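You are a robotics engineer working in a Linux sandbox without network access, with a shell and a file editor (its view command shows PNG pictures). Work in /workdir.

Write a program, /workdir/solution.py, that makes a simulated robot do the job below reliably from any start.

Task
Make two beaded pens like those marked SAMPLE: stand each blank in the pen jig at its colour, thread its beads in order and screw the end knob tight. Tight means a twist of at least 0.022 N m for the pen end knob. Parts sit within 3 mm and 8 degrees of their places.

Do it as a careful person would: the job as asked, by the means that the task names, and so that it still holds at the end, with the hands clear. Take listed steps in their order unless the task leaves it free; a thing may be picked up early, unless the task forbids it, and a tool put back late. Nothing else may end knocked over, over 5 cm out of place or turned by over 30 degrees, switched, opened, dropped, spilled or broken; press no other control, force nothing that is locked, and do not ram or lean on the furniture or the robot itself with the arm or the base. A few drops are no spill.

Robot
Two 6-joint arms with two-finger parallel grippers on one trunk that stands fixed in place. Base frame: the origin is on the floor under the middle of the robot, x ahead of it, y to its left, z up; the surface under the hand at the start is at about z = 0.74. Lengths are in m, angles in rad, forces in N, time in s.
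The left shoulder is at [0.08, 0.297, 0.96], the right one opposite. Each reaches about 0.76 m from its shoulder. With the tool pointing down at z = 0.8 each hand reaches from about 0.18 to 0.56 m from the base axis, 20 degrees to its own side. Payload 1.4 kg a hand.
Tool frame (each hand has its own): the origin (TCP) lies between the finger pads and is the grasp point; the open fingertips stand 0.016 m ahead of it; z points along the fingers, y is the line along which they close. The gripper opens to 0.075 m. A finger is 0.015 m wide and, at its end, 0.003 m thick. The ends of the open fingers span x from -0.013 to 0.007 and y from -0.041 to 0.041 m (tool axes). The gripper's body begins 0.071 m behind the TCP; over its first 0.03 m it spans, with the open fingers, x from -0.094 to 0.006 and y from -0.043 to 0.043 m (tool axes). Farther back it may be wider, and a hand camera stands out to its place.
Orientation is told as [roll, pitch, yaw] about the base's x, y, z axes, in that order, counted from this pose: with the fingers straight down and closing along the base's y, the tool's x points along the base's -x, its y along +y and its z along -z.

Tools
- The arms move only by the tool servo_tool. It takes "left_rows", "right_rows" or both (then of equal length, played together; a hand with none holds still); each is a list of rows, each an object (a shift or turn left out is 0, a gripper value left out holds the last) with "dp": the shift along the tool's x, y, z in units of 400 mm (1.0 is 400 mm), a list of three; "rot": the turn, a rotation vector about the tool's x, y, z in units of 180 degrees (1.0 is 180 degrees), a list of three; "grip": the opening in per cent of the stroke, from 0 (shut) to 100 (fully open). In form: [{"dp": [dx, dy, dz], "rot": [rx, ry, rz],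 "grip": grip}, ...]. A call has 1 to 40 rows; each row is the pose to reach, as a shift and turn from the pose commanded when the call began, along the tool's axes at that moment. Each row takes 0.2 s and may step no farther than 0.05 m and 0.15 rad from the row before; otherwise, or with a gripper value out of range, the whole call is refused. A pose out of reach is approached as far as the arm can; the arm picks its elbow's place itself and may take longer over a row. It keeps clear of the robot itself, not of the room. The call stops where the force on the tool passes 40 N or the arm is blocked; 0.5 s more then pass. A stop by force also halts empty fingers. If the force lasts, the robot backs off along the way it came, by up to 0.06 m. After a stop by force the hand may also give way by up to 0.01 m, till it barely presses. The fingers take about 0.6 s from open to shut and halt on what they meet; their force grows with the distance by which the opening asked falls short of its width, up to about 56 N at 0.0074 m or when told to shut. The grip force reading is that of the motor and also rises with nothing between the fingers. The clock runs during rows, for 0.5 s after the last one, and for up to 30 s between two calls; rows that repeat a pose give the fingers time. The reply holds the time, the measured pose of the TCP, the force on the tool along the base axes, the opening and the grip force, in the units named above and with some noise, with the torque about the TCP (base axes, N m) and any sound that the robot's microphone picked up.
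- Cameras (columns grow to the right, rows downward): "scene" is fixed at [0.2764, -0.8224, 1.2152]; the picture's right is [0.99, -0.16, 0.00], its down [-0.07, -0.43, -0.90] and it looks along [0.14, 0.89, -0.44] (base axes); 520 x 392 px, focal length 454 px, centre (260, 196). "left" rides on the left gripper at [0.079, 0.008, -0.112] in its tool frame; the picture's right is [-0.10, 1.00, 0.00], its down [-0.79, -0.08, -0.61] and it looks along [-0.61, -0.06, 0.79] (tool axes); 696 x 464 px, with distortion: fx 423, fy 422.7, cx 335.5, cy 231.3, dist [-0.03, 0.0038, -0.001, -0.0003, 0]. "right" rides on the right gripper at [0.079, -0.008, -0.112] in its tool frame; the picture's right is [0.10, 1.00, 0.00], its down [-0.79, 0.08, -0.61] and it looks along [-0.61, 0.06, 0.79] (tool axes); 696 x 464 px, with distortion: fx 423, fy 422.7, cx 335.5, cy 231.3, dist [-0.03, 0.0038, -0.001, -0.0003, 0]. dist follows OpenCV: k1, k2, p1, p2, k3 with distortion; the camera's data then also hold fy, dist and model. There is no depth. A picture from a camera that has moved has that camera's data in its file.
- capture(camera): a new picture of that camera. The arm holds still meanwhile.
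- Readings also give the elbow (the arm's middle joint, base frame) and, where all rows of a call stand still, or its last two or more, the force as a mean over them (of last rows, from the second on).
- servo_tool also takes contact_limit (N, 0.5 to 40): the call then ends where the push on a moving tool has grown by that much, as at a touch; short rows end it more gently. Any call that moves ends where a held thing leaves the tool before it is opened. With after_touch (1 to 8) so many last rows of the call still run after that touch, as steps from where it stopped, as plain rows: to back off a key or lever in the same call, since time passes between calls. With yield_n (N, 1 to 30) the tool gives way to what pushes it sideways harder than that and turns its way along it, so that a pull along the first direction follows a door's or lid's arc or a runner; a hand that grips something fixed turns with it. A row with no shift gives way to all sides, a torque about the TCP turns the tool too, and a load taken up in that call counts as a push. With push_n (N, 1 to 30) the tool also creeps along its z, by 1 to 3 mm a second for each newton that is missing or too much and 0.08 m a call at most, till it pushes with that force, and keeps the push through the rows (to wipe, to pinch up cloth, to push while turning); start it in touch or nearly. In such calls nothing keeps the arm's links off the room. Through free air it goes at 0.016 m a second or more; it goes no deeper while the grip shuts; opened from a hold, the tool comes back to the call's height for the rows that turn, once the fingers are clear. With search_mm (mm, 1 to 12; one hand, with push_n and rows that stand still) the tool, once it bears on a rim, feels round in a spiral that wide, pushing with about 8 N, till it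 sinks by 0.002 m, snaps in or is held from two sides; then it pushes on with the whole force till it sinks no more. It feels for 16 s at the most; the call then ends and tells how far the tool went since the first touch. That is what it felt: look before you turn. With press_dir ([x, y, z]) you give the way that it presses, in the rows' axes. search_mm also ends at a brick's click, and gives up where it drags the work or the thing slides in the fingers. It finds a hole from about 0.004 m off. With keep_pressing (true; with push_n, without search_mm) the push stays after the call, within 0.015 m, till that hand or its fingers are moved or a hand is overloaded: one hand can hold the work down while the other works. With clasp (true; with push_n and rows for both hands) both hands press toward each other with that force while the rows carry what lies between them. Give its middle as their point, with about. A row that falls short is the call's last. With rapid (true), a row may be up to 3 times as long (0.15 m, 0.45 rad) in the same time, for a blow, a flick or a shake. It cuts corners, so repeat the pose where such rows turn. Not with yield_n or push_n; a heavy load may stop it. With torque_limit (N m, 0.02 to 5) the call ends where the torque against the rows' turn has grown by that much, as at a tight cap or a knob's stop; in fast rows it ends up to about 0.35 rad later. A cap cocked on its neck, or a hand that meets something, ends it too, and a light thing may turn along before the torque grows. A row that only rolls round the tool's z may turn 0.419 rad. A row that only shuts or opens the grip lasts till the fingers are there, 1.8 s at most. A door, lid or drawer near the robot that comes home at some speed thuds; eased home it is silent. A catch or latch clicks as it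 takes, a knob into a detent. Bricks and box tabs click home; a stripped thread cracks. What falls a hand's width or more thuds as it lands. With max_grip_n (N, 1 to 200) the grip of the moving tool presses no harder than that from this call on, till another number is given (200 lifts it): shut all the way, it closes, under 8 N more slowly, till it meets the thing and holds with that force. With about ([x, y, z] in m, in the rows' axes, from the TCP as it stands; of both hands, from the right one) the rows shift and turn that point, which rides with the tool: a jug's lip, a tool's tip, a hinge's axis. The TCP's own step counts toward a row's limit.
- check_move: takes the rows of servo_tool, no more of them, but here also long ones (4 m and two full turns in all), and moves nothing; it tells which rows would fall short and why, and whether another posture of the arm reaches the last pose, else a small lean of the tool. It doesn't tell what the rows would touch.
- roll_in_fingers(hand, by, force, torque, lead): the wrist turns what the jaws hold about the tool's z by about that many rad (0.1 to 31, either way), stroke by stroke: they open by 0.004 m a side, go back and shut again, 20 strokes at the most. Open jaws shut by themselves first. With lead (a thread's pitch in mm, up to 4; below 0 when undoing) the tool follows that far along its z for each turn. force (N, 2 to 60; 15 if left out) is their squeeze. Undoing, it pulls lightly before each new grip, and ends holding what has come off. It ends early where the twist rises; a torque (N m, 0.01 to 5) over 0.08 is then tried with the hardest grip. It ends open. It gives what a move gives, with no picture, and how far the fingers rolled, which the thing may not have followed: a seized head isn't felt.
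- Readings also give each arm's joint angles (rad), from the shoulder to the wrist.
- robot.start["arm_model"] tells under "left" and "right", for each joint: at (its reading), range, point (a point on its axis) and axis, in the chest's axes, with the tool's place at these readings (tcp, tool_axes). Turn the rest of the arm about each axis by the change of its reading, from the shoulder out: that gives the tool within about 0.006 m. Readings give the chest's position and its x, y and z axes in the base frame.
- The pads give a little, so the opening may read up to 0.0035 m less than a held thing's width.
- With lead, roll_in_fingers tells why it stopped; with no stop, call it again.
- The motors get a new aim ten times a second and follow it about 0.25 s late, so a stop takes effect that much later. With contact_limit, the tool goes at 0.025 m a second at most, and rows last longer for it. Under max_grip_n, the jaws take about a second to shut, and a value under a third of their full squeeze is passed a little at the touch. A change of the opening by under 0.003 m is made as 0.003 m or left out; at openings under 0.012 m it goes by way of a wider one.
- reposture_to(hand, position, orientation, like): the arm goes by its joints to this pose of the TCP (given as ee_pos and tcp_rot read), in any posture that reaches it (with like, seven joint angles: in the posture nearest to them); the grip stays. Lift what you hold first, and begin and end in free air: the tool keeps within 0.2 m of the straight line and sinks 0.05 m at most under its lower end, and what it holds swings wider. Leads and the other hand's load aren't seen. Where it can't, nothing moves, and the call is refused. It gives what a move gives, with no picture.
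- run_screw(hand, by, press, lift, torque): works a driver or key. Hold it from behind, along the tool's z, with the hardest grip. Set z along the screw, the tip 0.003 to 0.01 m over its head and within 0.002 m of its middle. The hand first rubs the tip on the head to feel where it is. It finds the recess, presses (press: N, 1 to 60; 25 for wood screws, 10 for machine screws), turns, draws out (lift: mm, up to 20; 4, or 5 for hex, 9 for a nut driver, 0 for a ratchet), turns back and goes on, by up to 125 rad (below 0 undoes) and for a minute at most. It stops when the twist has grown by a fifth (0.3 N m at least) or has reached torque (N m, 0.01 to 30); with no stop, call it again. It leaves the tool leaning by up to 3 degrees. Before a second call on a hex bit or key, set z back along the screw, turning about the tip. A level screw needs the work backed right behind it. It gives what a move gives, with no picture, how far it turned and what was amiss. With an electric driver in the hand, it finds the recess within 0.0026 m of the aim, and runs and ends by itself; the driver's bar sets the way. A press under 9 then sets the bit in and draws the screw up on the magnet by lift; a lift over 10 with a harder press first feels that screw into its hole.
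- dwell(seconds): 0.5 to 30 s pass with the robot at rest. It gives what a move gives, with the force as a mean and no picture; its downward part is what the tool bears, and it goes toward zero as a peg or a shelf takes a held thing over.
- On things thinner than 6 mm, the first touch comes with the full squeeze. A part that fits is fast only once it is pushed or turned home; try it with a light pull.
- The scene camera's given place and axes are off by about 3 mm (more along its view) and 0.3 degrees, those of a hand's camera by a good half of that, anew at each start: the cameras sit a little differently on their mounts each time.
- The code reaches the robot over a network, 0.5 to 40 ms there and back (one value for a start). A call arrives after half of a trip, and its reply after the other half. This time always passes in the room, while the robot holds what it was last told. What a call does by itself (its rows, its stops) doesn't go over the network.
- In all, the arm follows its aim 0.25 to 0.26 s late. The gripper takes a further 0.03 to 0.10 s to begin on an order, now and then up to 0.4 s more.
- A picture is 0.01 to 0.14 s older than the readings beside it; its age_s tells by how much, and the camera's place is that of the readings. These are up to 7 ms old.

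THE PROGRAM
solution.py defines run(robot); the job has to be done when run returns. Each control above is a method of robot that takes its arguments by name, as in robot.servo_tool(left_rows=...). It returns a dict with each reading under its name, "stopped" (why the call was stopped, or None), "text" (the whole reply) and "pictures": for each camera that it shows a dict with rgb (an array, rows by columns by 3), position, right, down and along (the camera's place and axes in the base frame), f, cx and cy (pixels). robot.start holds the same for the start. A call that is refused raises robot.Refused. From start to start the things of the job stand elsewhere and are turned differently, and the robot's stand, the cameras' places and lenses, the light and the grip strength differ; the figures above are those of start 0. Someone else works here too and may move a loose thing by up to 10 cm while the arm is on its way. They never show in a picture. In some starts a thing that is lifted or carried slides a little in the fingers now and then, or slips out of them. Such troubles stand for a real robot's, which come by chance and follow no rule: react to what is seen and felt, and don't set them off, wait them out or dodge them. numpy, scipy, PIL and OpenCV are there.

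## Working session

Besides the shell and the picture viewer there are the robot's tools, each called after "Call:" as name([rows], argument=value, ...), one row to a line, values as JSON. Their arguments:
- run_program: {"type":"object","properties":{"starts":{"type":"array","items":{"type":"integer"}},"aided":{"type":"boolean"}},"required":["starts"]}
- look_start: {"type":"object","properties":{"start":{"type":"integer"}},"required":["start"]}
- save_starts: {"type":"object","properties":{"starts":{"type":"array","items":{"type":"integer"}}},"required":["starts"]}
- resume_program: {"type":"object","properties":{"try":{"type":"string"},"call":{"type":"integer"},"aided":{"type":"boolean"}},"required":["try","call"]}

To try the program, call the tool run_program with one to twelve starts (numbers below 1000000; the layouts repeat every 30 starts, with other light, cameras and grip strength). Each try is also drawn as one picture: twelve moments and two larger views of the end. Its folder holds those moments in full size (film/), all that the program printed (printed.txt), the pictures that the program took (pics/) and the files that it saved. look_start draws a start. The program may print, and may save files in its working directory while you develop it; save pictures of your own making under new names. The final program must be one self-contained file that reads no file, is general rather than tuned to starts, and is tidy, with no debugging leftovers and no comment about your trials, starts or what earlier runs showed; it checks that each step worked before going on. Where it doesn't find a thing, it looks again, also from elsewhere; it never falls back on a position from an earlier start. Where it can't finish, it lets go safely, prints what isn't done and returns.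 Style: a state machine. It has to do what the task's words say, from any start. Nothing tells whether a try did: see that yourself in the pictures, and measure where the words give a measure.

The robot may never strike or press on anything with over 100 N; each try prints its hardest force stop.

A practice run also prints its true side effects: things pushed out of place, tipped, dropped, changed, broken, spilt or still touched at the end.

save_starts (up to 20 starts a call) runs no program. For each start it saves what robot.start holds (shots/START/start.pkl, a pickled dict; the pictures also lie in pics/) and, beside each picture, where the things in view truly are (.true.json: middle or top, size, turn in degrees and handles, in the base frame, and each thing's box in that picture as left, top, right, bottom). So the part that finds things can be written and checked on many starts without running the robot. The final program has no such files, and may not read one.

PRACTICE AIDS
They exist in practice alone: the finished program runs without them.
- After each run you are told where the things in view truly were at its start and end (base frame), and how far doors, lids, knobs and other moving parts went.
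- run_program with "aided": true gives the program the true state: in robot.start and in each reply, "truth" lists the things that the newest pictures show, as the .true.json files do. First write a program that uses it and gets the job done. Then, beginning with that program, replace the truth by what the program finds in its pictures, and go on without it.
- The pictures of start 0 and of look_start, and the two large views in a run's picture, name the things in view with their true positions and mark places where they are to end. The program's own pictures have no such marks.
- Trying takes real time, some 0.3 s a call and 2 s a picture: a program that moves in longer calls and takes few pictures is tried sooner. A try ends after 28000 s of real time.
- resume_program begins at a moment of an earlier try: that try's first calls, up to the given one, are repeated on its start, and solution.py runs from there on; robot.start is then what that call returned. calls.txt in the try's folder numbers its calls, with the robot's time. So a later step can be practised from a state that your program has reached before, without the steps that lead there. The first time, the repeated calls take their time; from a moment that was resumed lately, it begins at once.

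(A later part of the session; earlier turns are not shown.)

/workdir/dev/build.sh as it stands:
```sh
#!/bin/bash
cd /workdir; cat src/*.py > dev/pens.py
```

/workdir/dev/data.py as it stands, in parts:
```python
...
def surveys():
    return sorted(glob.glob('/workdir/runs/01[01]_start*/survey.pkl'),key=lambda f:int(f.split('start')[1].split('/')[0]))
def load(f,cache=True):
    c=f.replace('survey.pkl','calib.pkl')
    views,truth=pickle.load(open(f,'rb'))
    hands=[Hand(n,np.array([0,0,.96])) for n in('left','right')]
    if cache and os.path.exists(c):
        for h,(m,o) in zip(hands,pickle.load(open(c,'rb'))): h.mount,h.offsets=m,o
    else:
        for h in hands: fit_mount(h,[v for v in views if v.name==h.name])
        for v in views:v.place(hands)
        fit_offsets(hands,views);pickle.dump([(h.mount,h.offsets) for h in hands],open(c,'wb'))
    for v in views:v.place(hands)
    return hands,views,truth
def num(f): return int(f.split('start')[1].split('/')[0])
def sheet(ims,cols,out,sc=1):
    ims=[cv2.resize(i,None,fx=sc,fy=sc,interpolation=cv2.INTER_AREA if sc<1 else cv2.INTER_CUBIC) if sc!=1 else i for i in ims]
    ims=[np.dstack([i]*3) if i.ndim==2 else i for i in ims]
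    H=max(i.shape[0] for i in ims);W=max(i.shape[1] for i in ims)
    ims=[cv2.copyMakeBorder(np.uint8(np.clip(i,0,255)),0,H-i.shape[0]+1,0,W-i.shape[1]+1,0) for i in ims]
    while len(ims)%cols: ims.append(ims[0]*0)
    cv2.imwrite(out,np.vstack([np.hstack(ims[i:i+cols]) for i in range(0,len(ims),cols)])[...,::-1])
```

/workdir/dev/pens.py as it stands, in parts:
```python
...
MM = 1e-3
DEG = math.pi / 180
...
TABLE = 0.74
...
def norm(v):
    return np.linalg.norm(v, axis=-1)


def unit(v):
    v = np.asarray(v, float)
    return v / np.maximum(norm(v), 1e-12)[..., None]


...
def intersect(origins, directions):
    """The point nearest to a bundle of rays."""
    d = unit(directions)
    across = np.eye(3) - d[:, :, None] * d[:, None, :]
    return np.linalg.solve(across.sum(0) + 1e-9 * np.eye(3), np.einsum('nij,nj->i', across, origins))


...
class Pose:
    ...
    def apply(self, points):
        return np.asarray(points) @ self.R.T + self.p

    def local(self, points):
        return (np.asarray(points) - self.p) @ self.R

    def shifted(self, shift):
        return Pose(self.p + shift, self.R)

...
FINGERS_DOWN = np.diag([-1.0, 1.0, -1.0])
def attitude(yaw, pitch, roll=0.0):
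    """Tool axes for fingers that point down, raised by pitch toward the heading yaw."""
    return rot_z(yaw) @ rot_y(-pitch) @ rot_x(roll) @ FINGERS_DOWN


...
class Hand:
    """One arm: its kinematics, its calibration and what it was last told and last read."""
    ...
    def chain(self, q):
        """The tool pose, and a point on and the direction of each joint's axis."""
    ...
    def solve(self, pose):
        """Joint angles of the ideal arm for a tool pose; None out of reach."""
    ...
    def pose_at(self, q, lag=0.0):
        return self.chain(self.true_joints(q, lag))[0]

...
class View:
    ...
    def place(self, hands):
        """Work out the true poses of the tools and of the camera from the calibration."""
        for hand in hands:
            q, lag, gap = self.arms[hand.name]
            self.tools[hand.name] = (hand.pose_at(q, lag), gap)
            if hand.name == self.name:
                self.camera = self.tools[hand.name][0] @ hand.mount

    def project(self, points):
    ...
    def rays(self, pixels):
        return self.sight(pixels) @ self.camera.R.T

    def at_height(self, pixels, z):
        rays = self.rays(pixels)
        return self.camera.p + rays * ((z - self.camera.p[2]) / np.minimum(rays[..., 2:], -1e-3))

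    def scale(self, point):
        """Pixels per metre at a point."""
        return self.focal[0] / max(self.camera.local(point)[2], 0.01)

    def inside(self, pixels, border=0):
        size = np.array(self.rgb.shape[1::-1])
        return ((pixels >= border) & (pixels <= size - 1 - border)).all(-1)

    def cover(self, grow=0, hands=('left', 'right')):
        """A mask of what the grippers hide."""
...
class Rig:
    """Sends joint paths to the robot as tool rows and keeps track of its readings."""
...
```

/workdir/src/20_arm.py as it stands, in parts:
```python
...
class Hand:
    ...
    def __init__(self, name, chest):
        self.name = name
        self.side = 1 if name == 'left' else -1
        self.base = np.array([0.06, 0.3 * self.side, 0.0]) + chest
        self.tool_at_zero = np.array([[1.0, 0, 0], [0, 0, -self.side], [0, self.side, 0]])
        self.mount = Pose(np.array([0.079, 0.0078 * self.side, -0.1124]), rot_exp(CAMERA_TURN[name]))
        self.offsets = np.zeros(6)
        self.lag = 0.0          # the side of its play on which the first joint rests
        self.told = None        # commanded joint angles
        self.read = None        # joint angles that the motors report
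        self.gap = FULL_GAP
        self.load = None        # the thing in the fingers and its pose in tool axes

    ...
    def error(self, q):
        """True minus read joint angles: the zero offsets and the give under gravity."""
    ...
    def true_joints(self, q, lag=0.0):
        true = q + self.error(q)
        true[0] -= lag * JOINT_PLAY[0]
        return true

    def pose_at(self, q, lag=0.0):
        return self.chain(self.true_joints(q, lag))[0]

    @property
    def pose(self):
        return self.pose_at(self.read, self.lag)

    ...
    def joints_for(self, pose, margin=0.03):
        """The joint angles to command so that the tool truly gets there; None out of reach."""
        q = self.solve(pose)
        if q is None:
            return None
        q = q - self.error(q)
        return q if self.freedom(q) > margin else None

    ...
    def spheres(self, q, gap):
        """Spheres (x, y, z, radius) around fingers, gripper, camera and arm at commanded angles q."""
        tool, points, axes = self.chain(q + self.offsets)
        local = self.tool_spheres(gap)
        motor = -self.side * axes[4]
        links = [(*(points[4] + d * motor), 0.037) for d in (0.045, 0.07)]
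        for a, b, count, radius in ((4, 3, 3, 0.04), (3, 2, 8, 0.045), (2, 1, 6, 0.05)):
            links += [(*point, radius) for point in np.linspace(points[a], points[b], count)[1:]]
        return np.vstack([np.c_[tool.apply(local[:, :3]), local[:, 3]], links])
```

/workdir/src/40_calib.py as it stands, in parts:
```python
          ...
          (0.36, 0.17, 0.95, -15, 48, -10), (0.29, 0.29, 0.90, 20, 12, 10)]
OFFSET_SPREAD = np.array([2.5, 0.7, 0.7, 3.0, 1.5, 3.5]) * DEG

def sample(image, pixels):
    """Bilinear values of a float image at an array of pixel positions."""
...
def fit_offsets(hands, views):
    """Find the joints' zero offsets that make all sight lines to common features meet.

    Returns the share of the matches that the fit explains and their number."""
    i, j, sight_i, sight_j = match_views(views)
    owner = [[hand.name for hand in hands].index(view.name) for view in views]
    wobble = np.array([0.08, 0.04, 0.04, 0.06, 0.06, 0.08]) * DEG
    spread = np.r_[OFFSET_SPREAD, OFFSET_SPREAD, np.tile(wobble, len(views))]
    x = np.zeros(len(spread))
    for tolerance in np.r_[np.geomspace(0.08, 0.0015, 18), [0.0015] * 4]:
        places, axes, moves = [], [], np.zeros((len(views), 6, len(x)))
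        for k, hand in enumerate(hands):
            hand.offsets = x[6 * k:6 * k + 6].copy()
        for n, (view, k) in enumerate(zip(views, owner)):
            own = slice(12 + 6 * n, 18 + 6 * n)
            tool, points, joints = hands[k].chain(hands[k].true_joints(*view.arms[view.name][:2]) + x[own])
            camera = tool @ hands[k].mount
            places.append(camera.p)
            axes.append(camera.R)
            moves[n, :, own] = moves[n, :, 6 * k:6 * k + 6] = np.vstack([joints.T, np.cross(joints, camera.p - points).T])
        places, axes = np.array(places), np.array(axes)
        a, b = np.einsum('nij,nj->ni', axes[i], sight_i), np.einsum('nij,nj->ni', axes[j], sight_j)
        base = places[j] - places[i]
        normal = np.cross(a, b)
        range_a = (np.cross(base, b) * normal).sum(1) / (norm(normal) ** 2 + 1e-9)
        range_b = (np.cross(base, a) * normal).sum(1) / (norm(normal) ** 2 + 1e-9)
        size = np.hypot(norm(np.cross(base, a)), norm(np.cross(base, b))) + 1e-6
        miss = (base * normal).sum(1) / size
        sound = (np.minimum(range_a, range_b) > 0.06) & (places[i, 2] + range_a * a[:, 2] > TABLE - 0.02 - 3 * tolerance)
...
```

```bash
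cd /workdir; cat > tmp/c5.py <<'E'
import sys;sys.path.insert(0,'/workdir/dev')
from data import *
from scipy.optimize import least_squares
allobs=pickle.load(open('tmp/obs.pkl','rb'));E=[]
class Fake:
    def __init__(s,r): s.start=r
for f in surveys():
    hands,views,truth=load(f);obs=[(views[i],c,p) for i,c,p in allobs[num(f)]]
    st=pickle.load(open(f'shots/{num(f)}/start.pkl','rb'));rig=Rig(Fake(st))
    for h,h0 in zip(hands,rig.hands):
        own=[v for v in views if v.name==h.name]
        fit_offsets(hands,own);o=h.offsets.copy();b=h.base.copy()
        O=[(v,c,p) for v,c,p in obs if v.name==h.name]
        def res(x):
            h.offsets=o+np.r_[x[:3],x[6],0,0]*DEG;h.base=b+x[3:6]*MM;r=[]
            for v in own:v.place([h])
            return np.r_[np.concatenate([v.project(c)-p for v,c,p in O]),x[0]/.5,x[1:3]/.3,x[6]/.2]
        s=least_squares(res,np.zeros(7),loss='soft_l1');res(s.x)
        read=h0.chain(h0.read)[0];e=(h.pose_at(h0.read).p-read.p)/MM
        pic=(np.array(st['pictures'][h.name]['position'])-read.apply(h0.mount.p))/MM
        E.append(np.r_[e,h.offsets/DEG]);print(num(f),h.name[0],'err at start',e,'pic',pic,'off',h.offsets/DEG,'res %.2f'%np.median(abs(s.fun)))
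        h.base=b
E=np.array(E);print(E.mean(0),E.std(0))
E
python tmp/c5.py
```

```text
0 l err at start [0.75 1.64 2.04] pic [-1.49  0.67  0.69] off [ 0.15 -0.55  0.2   0.54  1.   -2.07] res 0.56
0 r err at start [ 3.76 -3.    2.67] pic [-0.09  0.43 -0.41] off [-0.33 -0.07 -0.11  0.55 -1.2   3.15] res 0.63
1 l err at start [-0.6  -5.78  0.02] pic [-1.43  1.24  0.72] off [ 0.02 -0.5  -0.08  2.91  1.23 -5.84] res 0.63
1 r err at start [2.15 5.36 2.1 ] pic [ 0.07  0.93 -0.35] off [-0.11  0.24 -0.06 -2.44 -0.79  2.26] res 0.36
2 l err at start [4.36 2.85 1.66] pic [-1.29  0.6   0.66] off [ 0.12  0.29 -0.33  1.67  0.35  0.86] res 0.39
2 r err at start [ 5.39 -2.08  3.88] pic [-0.22  0.33 -0.19] off [-0.4   0.36  0.4   0.9  -0.69 -1.44] res 0.72
5 l err at start [ 1.59 -0.45  1.8 ] pic [ 1.71 -0.23  0.5 ] off [ 0.19 -0.04 -0.42 -0.15  0.27 -1.43] res 0.42
5 r err at start [ 7.65 -7.27  4.93] pic [ 0.31 -0.11 -0.34] off [ 0.47  0.71  0.63  1.7  -0.04 -0.02] res 0.96
8 l err at start [ 1.33 -4.2   2.73] pic [-1.21  0.64  0.48] off [-0.02 -0.24  0.14 -4.01  0.44  1.61] res 0.60
8 r err at start [6.02 5.57 5.23] pic [-0.09  0.24 -0.37] off [ 0.62  0.29 -0.04  3.09  1.45 -1.71] res 0.75
10 l err at start [ 2.64 -2.35  1.71] pic [0.83 1.33 0.67] off [ 0.11 -0.22  0.57 -1.89 -0.55 -0.6 ] res 0.67
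10 r err at start [4.27 1.04 0.05] pic [ 0.65  0.03 -0.12] off [ 0.74 -0.5   0.52 -0.96  2.24 -0.17] res 0.73
11 l err at start [2.65 2.14 3.99] pic [-0.39 -1.53  0.79] off [-0.92 -0.01  0.03  1.14 -1.95  3.22] res 0.60
11 r err at start [ 8.39 -8.42  5.47] pic [-0.22 -0.25 -0.33] off [-0.    0.78  0.15  3.52 -0.51 -3.22] res 0.51
16 l err at start [3.6  4.67 1.78] pic [0.85 0.85 0.6 ] off [ 0.14 -0.11  0.08  1.89  0.88 -1.73] res 0.43
16 r err at start [4.78 1.53 1.39] pic [ 0.24  0.29 -0.33] off [ 0.3  -0.02  0.42 -0.65  1.18  1.46] res 0.64
17 l err at start [ 1.84 -3.41  1.69] pic [-1.42 -0.39  0.36] off [-0.08 -0.08 -0.02 -2.18  0.32  2.19] res 0.46
17 r err at start [ 2.52 -0.81  2.3 ] pic [-0.44 -0.   -0.26] off [-0.03 -0.18 -0.48 -0.55 -0.59  3.58] res 0.42
18 l err at start [6.03 0.75 1.  ] pic [ 0.19 -1.59  0.72] off [-0.02  0.5  -0.01  0.07 -0.78  0.86] res 0.40
18 r err at start [ 5.58 -4.45  1.81] pic [-0.25 -0.45 -0.4 ] off [-0.26 -0.09  0.85  0.76 -0.8  -1.75] res 1.11
22 l err at start [3.31 3.31 0.24] pic [1.51 0.95 0.76] off [-0.06 -0.08  0.23  1.04 -0.24  3.82] res 0.24
22 r err at start [ 3.94 -5.07  2.4 ] pic [ 0.57  0.11 -0.49] off [-0.44  0.1   0.19  2.21 -1.63 -1.01] res 0.62
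28 l err at start [ 1.9  -1.21  3.04] pic [-0.94  0.29  0.55] off [-0.15  0.05 -0.04 -0.67 -0.48  0.59] res 0.50
28 r err at start [ 4.12 -2.31  1.11] pic [-0.43  0.46 -0.05] off [ 0.86 -0.1  -0.21  0.15  2.29  0.53] res 0.48
[ 3.67 -0.91  2.29  0.04  0.02  0.11  0.36  0.06  0.13] [2.11 3.82 1.48 0.38 0.34 0.32 1.81 1.1  2.3 ]
```

```bash
cd /workdir; python - <<'E'
s=open('tmp/c5.py').read()
s=s.replace("        h.base=b\n","        K.append((h.name,h.offsets.copy(),h.base-b));h.base=b\n").replace("E=[]","E=[];K=[]").replace("print(num(f),h.name[0]","(num(f),h.name[0]")
s+='''
pickle.dump(K,open('tmp/K.pkl','wb'))
def err(x):
    out=[]
    for n,o,t in K:
        h=Hand(n,np.array([0,0,.96]));P=Pose(x[:3]*[1,h.side,1],attitude(x[3]*h.side,x[4]));q=h.solve(P);h.offsets=o
        out.append((h.pose_at(q).p+t-P.p)/MM*[1,h.side,1])
    return np.array(out)
s=least_squares(lambda x:(err(x)-err(x).mean(0)).ravel(),[.35,.15,.85,0,0]);print(s.x,err(s.x).mean(0),err(s.x).std(0))
s=least_squares(lambda x:(err(np.r_[x,0,0])-err(np.r_[x,0,0]).mean(0)).ravel(),[.35,.15,.85]);x=np.r_[s.x,0,0];print(s.x,err(x).mean(0),err(x).std(0));print(err(x))
'''
exec(s)
E
```

```text
[ 3.67 -0.91  2.29  0.04  0.02  0.11  0.36  0.06  0.13] [2.11 3.82 1.48 0.38 0.34 0.32 1.81 1.1  2.3 ]
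[ 0.47  0.31  0.75 -0.11  0.04] [0.52 0.1  1.  ] [0.87 0.84 1.17]
[0.48 0.31 0.74] [0.88 0.07 0.79] [0.87 0.87 1.19]
[[ 0.11  0.49  1.88]
 [ 2.47  1.8   1.07]
 [-0.4   1.47 -0.52]
 [ 1.58  0.01 -0.25]
 [ 0.78 -0.65 -0.39]
 [-0.16 -0.5   1.9 ]
 [ 0.82 -0.24 -0.12]
 [ 1.15  0.04  3.34]
 [-0.09 -0.19  1.75]
 [ 1.7  -1.    2.26]
 [ 1.85 -0.7   0.52]
 [ 1.68 -1.41  0.91]
 [-0.19  1.56  1.74]
 [ 0.89  0.2   2.75]
 [-0.34  0.3   0.85]
 [ 0.36 -1.26  0.74]
 [ 0.48  1.22  0.17]
 [ 2.02 -1.36  0.69]
 [ 2.19  0.35 -2.19]
 [ 1.41  0.85  0.85]
 [ 0.09  0.25 -0.86]
 [ 0.72  0.04  0.4 ]
 [ 0.18  0.09  0.91]
 [ 1.89  0.41  0.56]]
```

```bash
cd /workdir; python - <<'E'
p='src/20_arm.py';s=open(p).read()
s=s.replace("""        self.offsets = np.zeros(6)
""","""        self.offsets = np.zeros(6)      # true minus read zero of each joint
        self.shift = np.zeros(3)        # true minus read place of the whole arm
""")
s=s.replace("        return self.chain(self.true_joints(q, lag))[0]\n","        return self.chain(self.true_joints(q, lag))[0].shifted(self.shift)\n")
s=s.replace("""        q = self.solve(pose)
        if q is None:
            return None
        q = q - self.error(q)""","""        q = self.solve(pose.shifted(-self.shift))
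        if q is None:
            return None
        q = q - self.error(q)""")
s=s.replace("        return np.vstack([np.c_[tool.apply(local[:, :3]), local[:, 3]], links])","        return np.vstack([np.c_[tool.apply(local[:, :3]), local[:, 3]], links]) + np.r_[self.shift, 0]")
open(p,'w').write(s)
p='src/40_calib.py';s=open(p).read()
s=s.replace("OFFSET_SPREAD = np.array([2.5, 0.7, 0.7, 3.0, 1.5, 3.5]) * DEG","ARM_SPREAD = np.r_[np.array([0.45, 0.4, 0.4, 2.5, 1.5, 3.0]) * DEG, [1.0 * MM] * 3]    # joint offsets and shift")
a=s.index("    spread = np.r_[OFFSET_SPREAD");b=s.index("        places, axes = np.array(places)")
s=s[:a]+'''    spread = np.r_[ARM_SPREAD, ARM_SPREAD, np.tile(wobble, len(views))]
    x = np.zeros(len(spread))
    for tolerance in np.r_[np.geomspace(0.08, 0.0015, 18), [0.0015] * 4]:
        places, axes, moves = [], [], np.zeros((len(views), 6, len(x)))
        anchors = []
        for hand, own in zip(hands, (x[:9], x[9:18])):
            # The readings of an arm are nearly true at the spot of the table that lies ahead of its shoulder.
            spot = Pose(np.array([0.48, 0.3 * hand.side, TABLE]), FINGERS_DOWN)
            hand.offsets = own[:6].copy()
            tool, points, joints = hand.chain(hand.true_joints(hand.solve(spot)))
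            hand.shift = spot.p - tool.p + own[6:]
            anchors.append(np.c_[-np.cross(joints, tool.p - points).T, np.eye(3)])
        for n, (view, k) in enumerate(zip(views, owner)):
            own = slice(18 + 6 * n, 24 + 6 * n)
            tool, points, joints = hands[k].chain(hands[k].true_joints(*view.arms[view.name][:2]) + x[own])
            camera = tool @ hands[k].mount
            places.append(camera.p + hands[k].shift)
            axes.append(camera.R)
            moves[n, :, own] = moves[n, :, 9 * k:9 * k + 6] = np.vstack([joints.T, np.cross(joints, camera.p - points).T])
            moves[n, 3:, 9 * k:9 * k + 9] += anchors[k]
'''+s[b:]
open(p,'w').write(s)
p='dev/data.py';s=open(p).read()
s=s.replace("for h,(m,o) in zip(hands,pickle.load(open(c,'rb'))): h.mount,h.offsets=m,o","for h,(m,o,t) in zip(hands,pickle.load(open(c,'rb'))): h.mount,h.offsets,h.shift=m,o,t").replace("[(h.mount,h.offsets) for","[(h.mount,h.offsets,h.shift) for")
open(p,'w').write(s)
E
dev/build.sh; rm runs/*/calib.pkl; cat > tmp/c6.py <<'E'
import sys;sys.path.insert(0,'/workdir/dev')
from data import *
allobs=pickle.load(open('tmp/obs.pkl','rb'));E=[]
for f in surveys():
    hands,views,truth=load(f,False);obs=[(views[i],c,p) for i,c,p in allobs[num(f)]]
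    for h in hands:
        e=[]
        for c in {tuple(c) for v,c,p in obs}:
            O=[(v,p) for v,cc,p in obs if tuple(cc)==c and v.name==h.name]
            if len(O)>2: e.append((intersect(np.array([v.camera.p for v,p in O]),np.array([v.rays(p) for v,p in O]))-c)/MM)
        r=np.median([norm(v.project(c)-p) for v,c,p in obs if v.name==h.name]);E.append(np.r_[np.median(e,0),r])
        print(num(f),h.name[0],len(e),E[-1],h.offsets/DEG)
print(np.mean(E,0),np.std(E,0))
E
python tmp/c6.py
```

```text
0 l 4 [-0.37 -0.2  -1.37  2.32] [ 0.24  0.15  0.01  0.67  0.99 -2.08]
0 r 4 [-1.55  1.46 -2.1   3.69] [-0.17  0.06 -0.08  0.32 -1.14  3.21]
1 l 5 [-0.73 -0.43  0.13  1.84] [ 0.29 -0.17 -0.13  2.95  1.27 -5.84]
1 r 3 [-0.68  0.19  0.46  1.42] [-0.08  0.06  0.03 -2.51 -0.82  2.25]
2 l 4 [-0.63  0.63 -0.5   1.39] [ 0.08  0.1  -0.15  1.6   0.38  0.85]
2 r 2 [-0.47  1.11 -2.06  2.25] [-0.15 -0.06  0.26  1.05 -0.7  -1.43]
5 l 4 [-0.66  1.21  0.32  1.81] [ 0.13  0.39 -0.25 -0.27  0.27 -1.46]
5 r 2 [-0.28  1.37 -0.69  3.16] [ 0.37  0.25  0.2   1.81 -0.04 -0.04]
8 l 4 [ 0.23 -0.17 -1.24  1.5 ] [ 0.16  0.33 -0.1  -4.04  0.4   1.58]
8 r 3 [-0.96 -1.41 -3.28  3.19] [ 0.25  0.07  0.07  3.2   1.42 -1.7 ]
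10 l 4 [-1.53  0.55  0.71  2.69] [ 0.12  0.36  0.24 -1.68 -0.62 -0.66]
10 r 4 [-1.69 -1.55  0.83  2.96] [ 0.68  0.02  0.16 -0.95  2.19 -0.29]
11 l 4 [-1.47 -0.75 -1.19  2.36] [-0.46  0.36  0.02  1.19 -1.92  3.22]
11 r 2 [-0.29  2.44 -4.14  3.26] [ 0.1   0.5   0.24  3.42 -0.46 -3.18]
16 l 5 [-0.11 -0.24 -1.55  1.48] [ 0.27  0.2   0.04  1.95  0.88 -1.75]
16 r 3 [-0.66 -1.22  0.81  1.63] [ 0.29 -0.09  0.3  -0.54  1.16  1.44]
17 l 3 [-0.78 -1.14 -0.62  2.24] [ 0.17  0.12 -0.03 -2.23  0.32  2.16]
17 r 4 [-1.11 -2.03 -0.14  2.31] [-0.1  -0.02 -0.29 -0.76 -0.57  3.55]
18 l 4 [-2.83  0.32  2.15  3.09] [-0.11  0.27  0.06  0.32 -0.72  0.84]
18 r 4 [-1.35  1.1  -0.99  2.83] [-0.11  0.13  0.3   1.05 -0.8  -1.8 ]
22 l 5 [-2.14  0.29  0.92  2.17] [ 0.27  0.09  0.09  1.25 -0.23  3.8 ]
22 r 3 [-0.74  0.69 -0.78  1.3 ] [-0.26  0.06  0.17  2.21 -1.65 -1.05]
28 l 3 [-0.21 -0.59 -1.14  0.88] [ 0.03  0.27 -0.03 -0.74 -0.51  0.56]
28 r 2 [-0.17  0.05 -3.36  3.11] [ 0.58  0.08 -0.12  0.31  2.27  0.5 ]
[-0.88  0.07 -0.78  2.29] [0.7  1.07 1.47 0.75]
```

```bash
cd /workdir; cat > tmp/c7.py <<'E'
import sys;sys.path.insert(0,'/workdir/dev')
from data import *
def table_colour(v):
    g=np.stack(np.meshgrid(np.arange(4,696,8),np.arange(4,464,8)),-1);P=v.at_height(g,TABLE);m=~v.cover(6)[g[...,1],g[...,0]]
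    m&=(P[...,0]>.24)&(P[...,0]<.74)&(abs(P[...,1])<.55)&(v.rays(g)[...,2]<-.15)
    c=v.rgb[g[...,1],g[...,0]][m].astype(float)
    return (np.median(c,0),m.sum()) if m.sum()>100 else (np.zeros(3)*np.nan,0)
ims=[]
for f in surveys():
    hands,views,truth=load(f);gain={}
    for h in hands:
        T=np.array([table_colour(v)[0] for v in views if v.name==h.name]);L=T.mean(1);gain[h.name]=100/np.nanmedian(T,0)
        print(num(f),h.name[0],np.nanmedian(T,0),'chroma sd',np.nanstd(T/L[:,None],0),'L',np.round(L).astype(int).clip(0))
    gy,gx=np.meshgrid(np.arange(.36,-.56,-.001),np.arange(.78,.22,-.001));G=np.stack([gx,gy,gx*0+.752],-1);S=[]
    if len(ims)<4:
      for v in views:
        px=v.project(G);ok=v.inside(px)&(v.camera.local(G)[...,2]>.05)&(norm(G-v.camera.p)<.48)&(sample(np.float32(v.cover(5)),px)<.1)&(unit(G-v.camera.p)[...,2]<-.55)
        S.append(np.where(ok[...,None],sample(v.rgb.astype(np.float32),px)*gain[v.name],np.nan).astype(np.float32))
      ims.append(np.nan_to_num(np.nanmedian(S,0)))
sheet(ims,2,'tmp/a.png')
E
python tmp/c7.py 2>/dev/null
```

```text
0 l [115.5 123.  130. ] chroma sd [0.02 0.   0.02] L [125 124 119 123 131 113 117 117 123 114 134 126 122 125]
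0 r [127.5 131.5 137. ] chroma sd [0.01 0.   0.01] L [117 128 131 132 132 121 132 133 136 134 127 127 137 139]
1 l [114.5 112.5 111. ] chroma sd [0.01 0.   0.01] L [111 116 108 109 122 121 116 116 105 101 123 114 109 105]
1 r [104.  105.5 104. ] chroma sd [0.01 0.   0.01] L [105  95 109 104 107  93 106 102 113 103 115 107 100 103]
2 l [107.  112.5 117.5] chroma sd [0.02 0.01 0.02] L [112 118 114 118 101 106 108 112 107 108 115 121 119 110]
2 r [129. 130. 131.] chroma sd [0.   0.   0.01] L [136 122 121 127 145 114 133 128 120 139 128 132 144 141]
5 l [137.  134.5 124. ] chroma sd [0.02 0.   0.02] L [117 136 128 133 133 135 144 136 114 122 130 133 132 129]
5 r [140.  132.5 120. ] chroma sd [0.01 0.   0.01] L [131 117 128 122 134 129 134 129 138 135 134 126 126 139]
8 l [117. 119. 121.] chroma sd [0.02 0.01 0.02] L [130 132 101 138 112 132 121 119 118 116 117 113 115 133]
8 r [123.5 123.5 121. ] chroma sd [0.01 0.   0.01] L [125 105 119 116 114 102 130 126 109 125 120 135 131 133]
10 l [99.5 99.5 97. ] chroma sd [0.01 0.01 0.02] L [ 97  97 103  99 105 102  88  97 100  95  99 102  99  95]
10 r [103. 103. 100.] chroma sd [0.01 0.   0.01] L [ 97  93 105 102  99  92 110  97  93 102 107 109 107 105]
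11 l [112.5 112.5 112. ] chroma sd [0.01 0.01 0.02] L [127 140 127 125 113 108 109 111 101 110 102 121 119 109]
11 r [116.  121.  122.5] chroma sd [0.   0.   0.01] L [126 100 109 118 116 102 130 106 121 126 122 118 132 129]
16 l [131. 129. 138.] chroma sd [0.02 0.01 0.02] L [147 134 138 146 133 119 132 133 118 125 127 131 134 138]
16 r [120.5 123.5 125.5] chroma sd [0.   0.   0.01] L [136 103 106 124 123  97 125  99 126 117 130 121 137 136]
17 l [136.5 139.5 133. ] chroma sd [0.01 0.   0.02] L [126 123 138 126 160 156 162 144 123 130 152 137 136 121]
17 r [113.  114.  111.5] chroma sd [0.01 0.   0.01] L [108 109 109 118 115 104 124 100 116 125 117 110 104 118]
18 l [101.25  95.5   90.5 ] chroma sd [0.02 0.01 0.02] L [ 93  95  98  90  96 117 118  96  86  91  96 101  94  89]
18 r [109.  105.5 101. ] chroma sd [0.01 0.   0.01] L [105  94 104 102 108 106 101  97 106 114 104 109 122 115]
22 l [120.5 120.5 122. ] chroma sd [0.02 0.01 0.03] L [135 134 110 125 120 114 119 115 119 113 122 120 141 131]
22 r [122. 122. 120.] chroma sd [0.01 0.   0.01] L [121 116 125 129 117 101 116 106 121 125 123 112 126 141]
28 l [141.  146.5 139. ] chroma sd [0.02 0.01 0.03] L [131 130 143 144 147 144 148 138 139 133 155 144 134 153]
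28 r [140.  136.5 125.5] chroma sd [0.01 0.   0.01] L [118 124 130 133 125 118 148 133 137 141 151 136 156 135]
```

View /workdir/tmp/a.png

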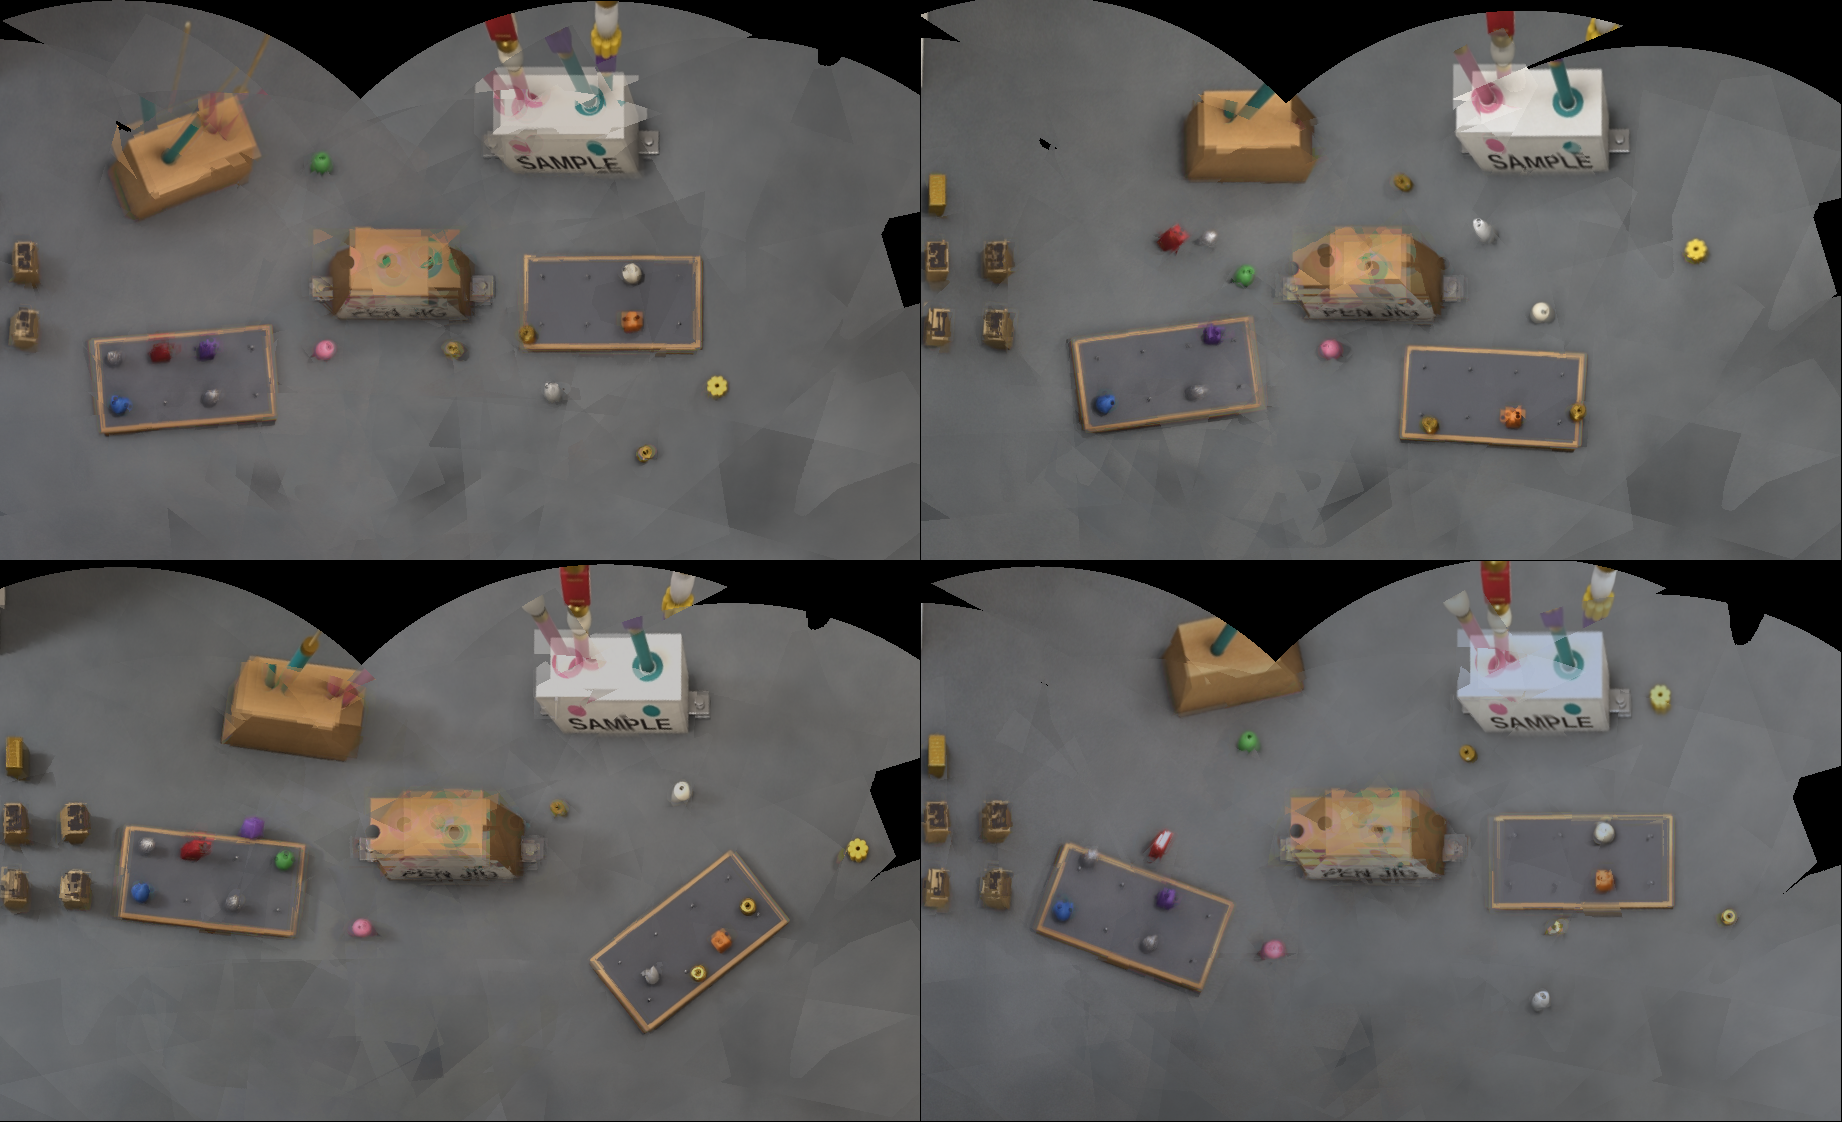

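```bash
cd /workdir; cat >> dev/data.py <<'E'
def table_colour(v):
    g=np.stack(np.meshgrid(np.arange(4,696,8),np.arange(4,464,8)),-1);P=v.at_height(g,TABLE);m=~v.cover(6)[g[...,1],g[...,0]]
    m&=(P[...,0]>.24)&(P[...,0]<.74)&(abs(P[...,1])<.55)&(v.rays(g)[...,2]<-.15)
    c=v.rgb[g[...,1],g[...,0]][m].astype(float)
    return np.median(c,0) if m.sum()>100 else np.zeros(3)*np.nan
def balance(views):
    for n in('left','right'):
        g=100/np.nanmedian([table_colour(v) for v in views if v.name==n],0)
        for v in views:
            if v.name==n: v.bal=np.minimum(v.rgb*g,255*g.min()).astype(np.float32)
def mosaic(views,xs,ys,z,rng=.5,steep=.5):
    gy,gx=np.meshgrid(ys,xs);G=np.stack([gx,gy,gx*0+z],-1);S=[]
    for v in views:
        px=v.project(G);ok=v.inside(px)&(v.camera.local(G)[...,2]>.05)&(norm(G-v.camera.p)<rng)&(sample(np.float32(v.cover(5)),px)<.1)&(unit(G-v.camera.p)[...,2]<-steep)
        S.append(np.where(ok[...,None],sample(v.bal,px),np.nan).astype(np.float32))
    return np.nan_to_num(np.nanmedian(S,0))
E
cat > tmp/c8.py <<'E'
import sys;sys.path.insert(0,'/workdir/dev')
from data import *
C={}
for f in surveys():
    hands,views,truth=load(f);balance(views)
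    for v in views:
        cov=v.cover(8)
        for t in truth:
            c=np.array(t['centre'])
            if 'board' in t['name'] or 'letter' in t['name']: continue
            r=.005
            if 'blank' in t['name']: c[2]=.8;r=.003
            if v.camera.local(c)[2]<.05 or norm(c-v.camera.p)>.38:continue
            p=v.project(c)
            if not v.inside(p,10) or cov[int(p[1]),int(p[0])]:continue
            g=np.stack(np.meshgrid(*[np.linspace(-1,1,5)]*2),-1)*r*v.scale(c)*.8+p
            C.setdefault(t['name'],[]).append(sample(v.bal,g).reshape(-1,3))
for n,c in sorted(C.items()):
    c=np.vstack(c);h=cv2.cvtColor(c[None]/255,cv2.COLOR_RGB2HSV)[0];m=np.degrees(np.angle(np.sum(h[:,1]*np.exp(1j*np.radians(h[:,0])))))%360;H=(h[:,0]-m+180)%360-180+m
    P=[10,25,50,75,90];print('%-18s'%n,len(c)//25,'H',np.percentile(H,P).round(),'S',np.percentile(h[:,1],P),'V',np.percentile(h[:,2]*255,P).round())
hands,views,truth=load(surveys()[0]);balance(views)
sheet([mosaic(views,np.arange(.55,.45,-.0004),np.arange(.04,-.14,-.0004),z) for z in(.785,.79,.795,.8)]+[mosaic(views,np.arange(.70,.60,-.0004),np.arange(-.12,-.30,-.0004),z,.6,.3) for z in(.775,.78,.785,.79)]+[mosaic(views,np.arange(.67,.56,-.0004),np.arange(.27,.09,-.0004),z,.6,.3) for z in(.775,.78,.785,.79)],4,'tmp/a.png')
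E
python tmp/c8.py 2>/dev/null
```

```text
blue ball bead     53 H [218. 219. 220. 220. 221.] S [0.54 0.57 0.6  0.63 0.66] V [ 91. 121. 145. 170. 183.]
cream ball bead    22 H [38. 39. 42. 54. 75.] S [0.02 0.06 0.12 0.17 0.21] V [132. 177. 188. 208. 224.]
gold spacer bead   96 H [37. 40. 41. 45. 54.] S [0.24 0.48 0.63 0.7  0.81] V [ 68. 115. 155. 185. 201.]
green ball bead    21 H [110. 112. 113. 114. 115.] S [0.41 0.44 0.47 0.5  0.53] V [ 76. 103. 130. 152. 164.]
orange cube bead   41 H [23. 25. 26. 28. 32.] S [0.51 0.6  0.66 0.77 0.82] V [112. 151. 185. 199. 218.]
pen end knob       94 H [238. 274. 353. 381. 391.] S [0.01 0.03 0.04 0.07 0.1 ] V [ 85. 104. 144. 181. 198.]
pink ball bead     54 H [334. 339. 342. 343. 345.] S [0.31 0.37 0.41 0.44 0.46] V [107. 143. 173. 196. 214.]
pink pen blank     2 H [343. 347. 352. 354. 354.] S [0.44 0.45 0.48 0.5  0.5 ] V [126. 129. 140. 170. 181.]
purple cube bead   39 H [266. 268. 270. 272. 275.] S [0.43 0.45 0.48 0.51 0.54] V [ 75.  99. 132. 159. 171.]
red book bead      41 H [-2. -1. -0.  2.  8.] S [0.61 0.64 0.69 0.73 0.75] V [ 76.  92. 125. 166. 185.]
teal pen blank     3 H [167. 171. 177. 181. 182.] S [0.45 0.49 0.53 0.57 0.59] V [79. 81. 85. 90. 96.]
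white barrel bead  40 H [-91.  14.  32.  37.  72.] S [0.01 0.02 0.04 0.07 0.09] V [114. 135. 162. 184. 208.]
yellow daisy bead  20 H [46. 48. 51. 55. 59.] S [0.42 0.53 0.6  0.67 0.77] V [129. 181. 193. 203. 230.]
```

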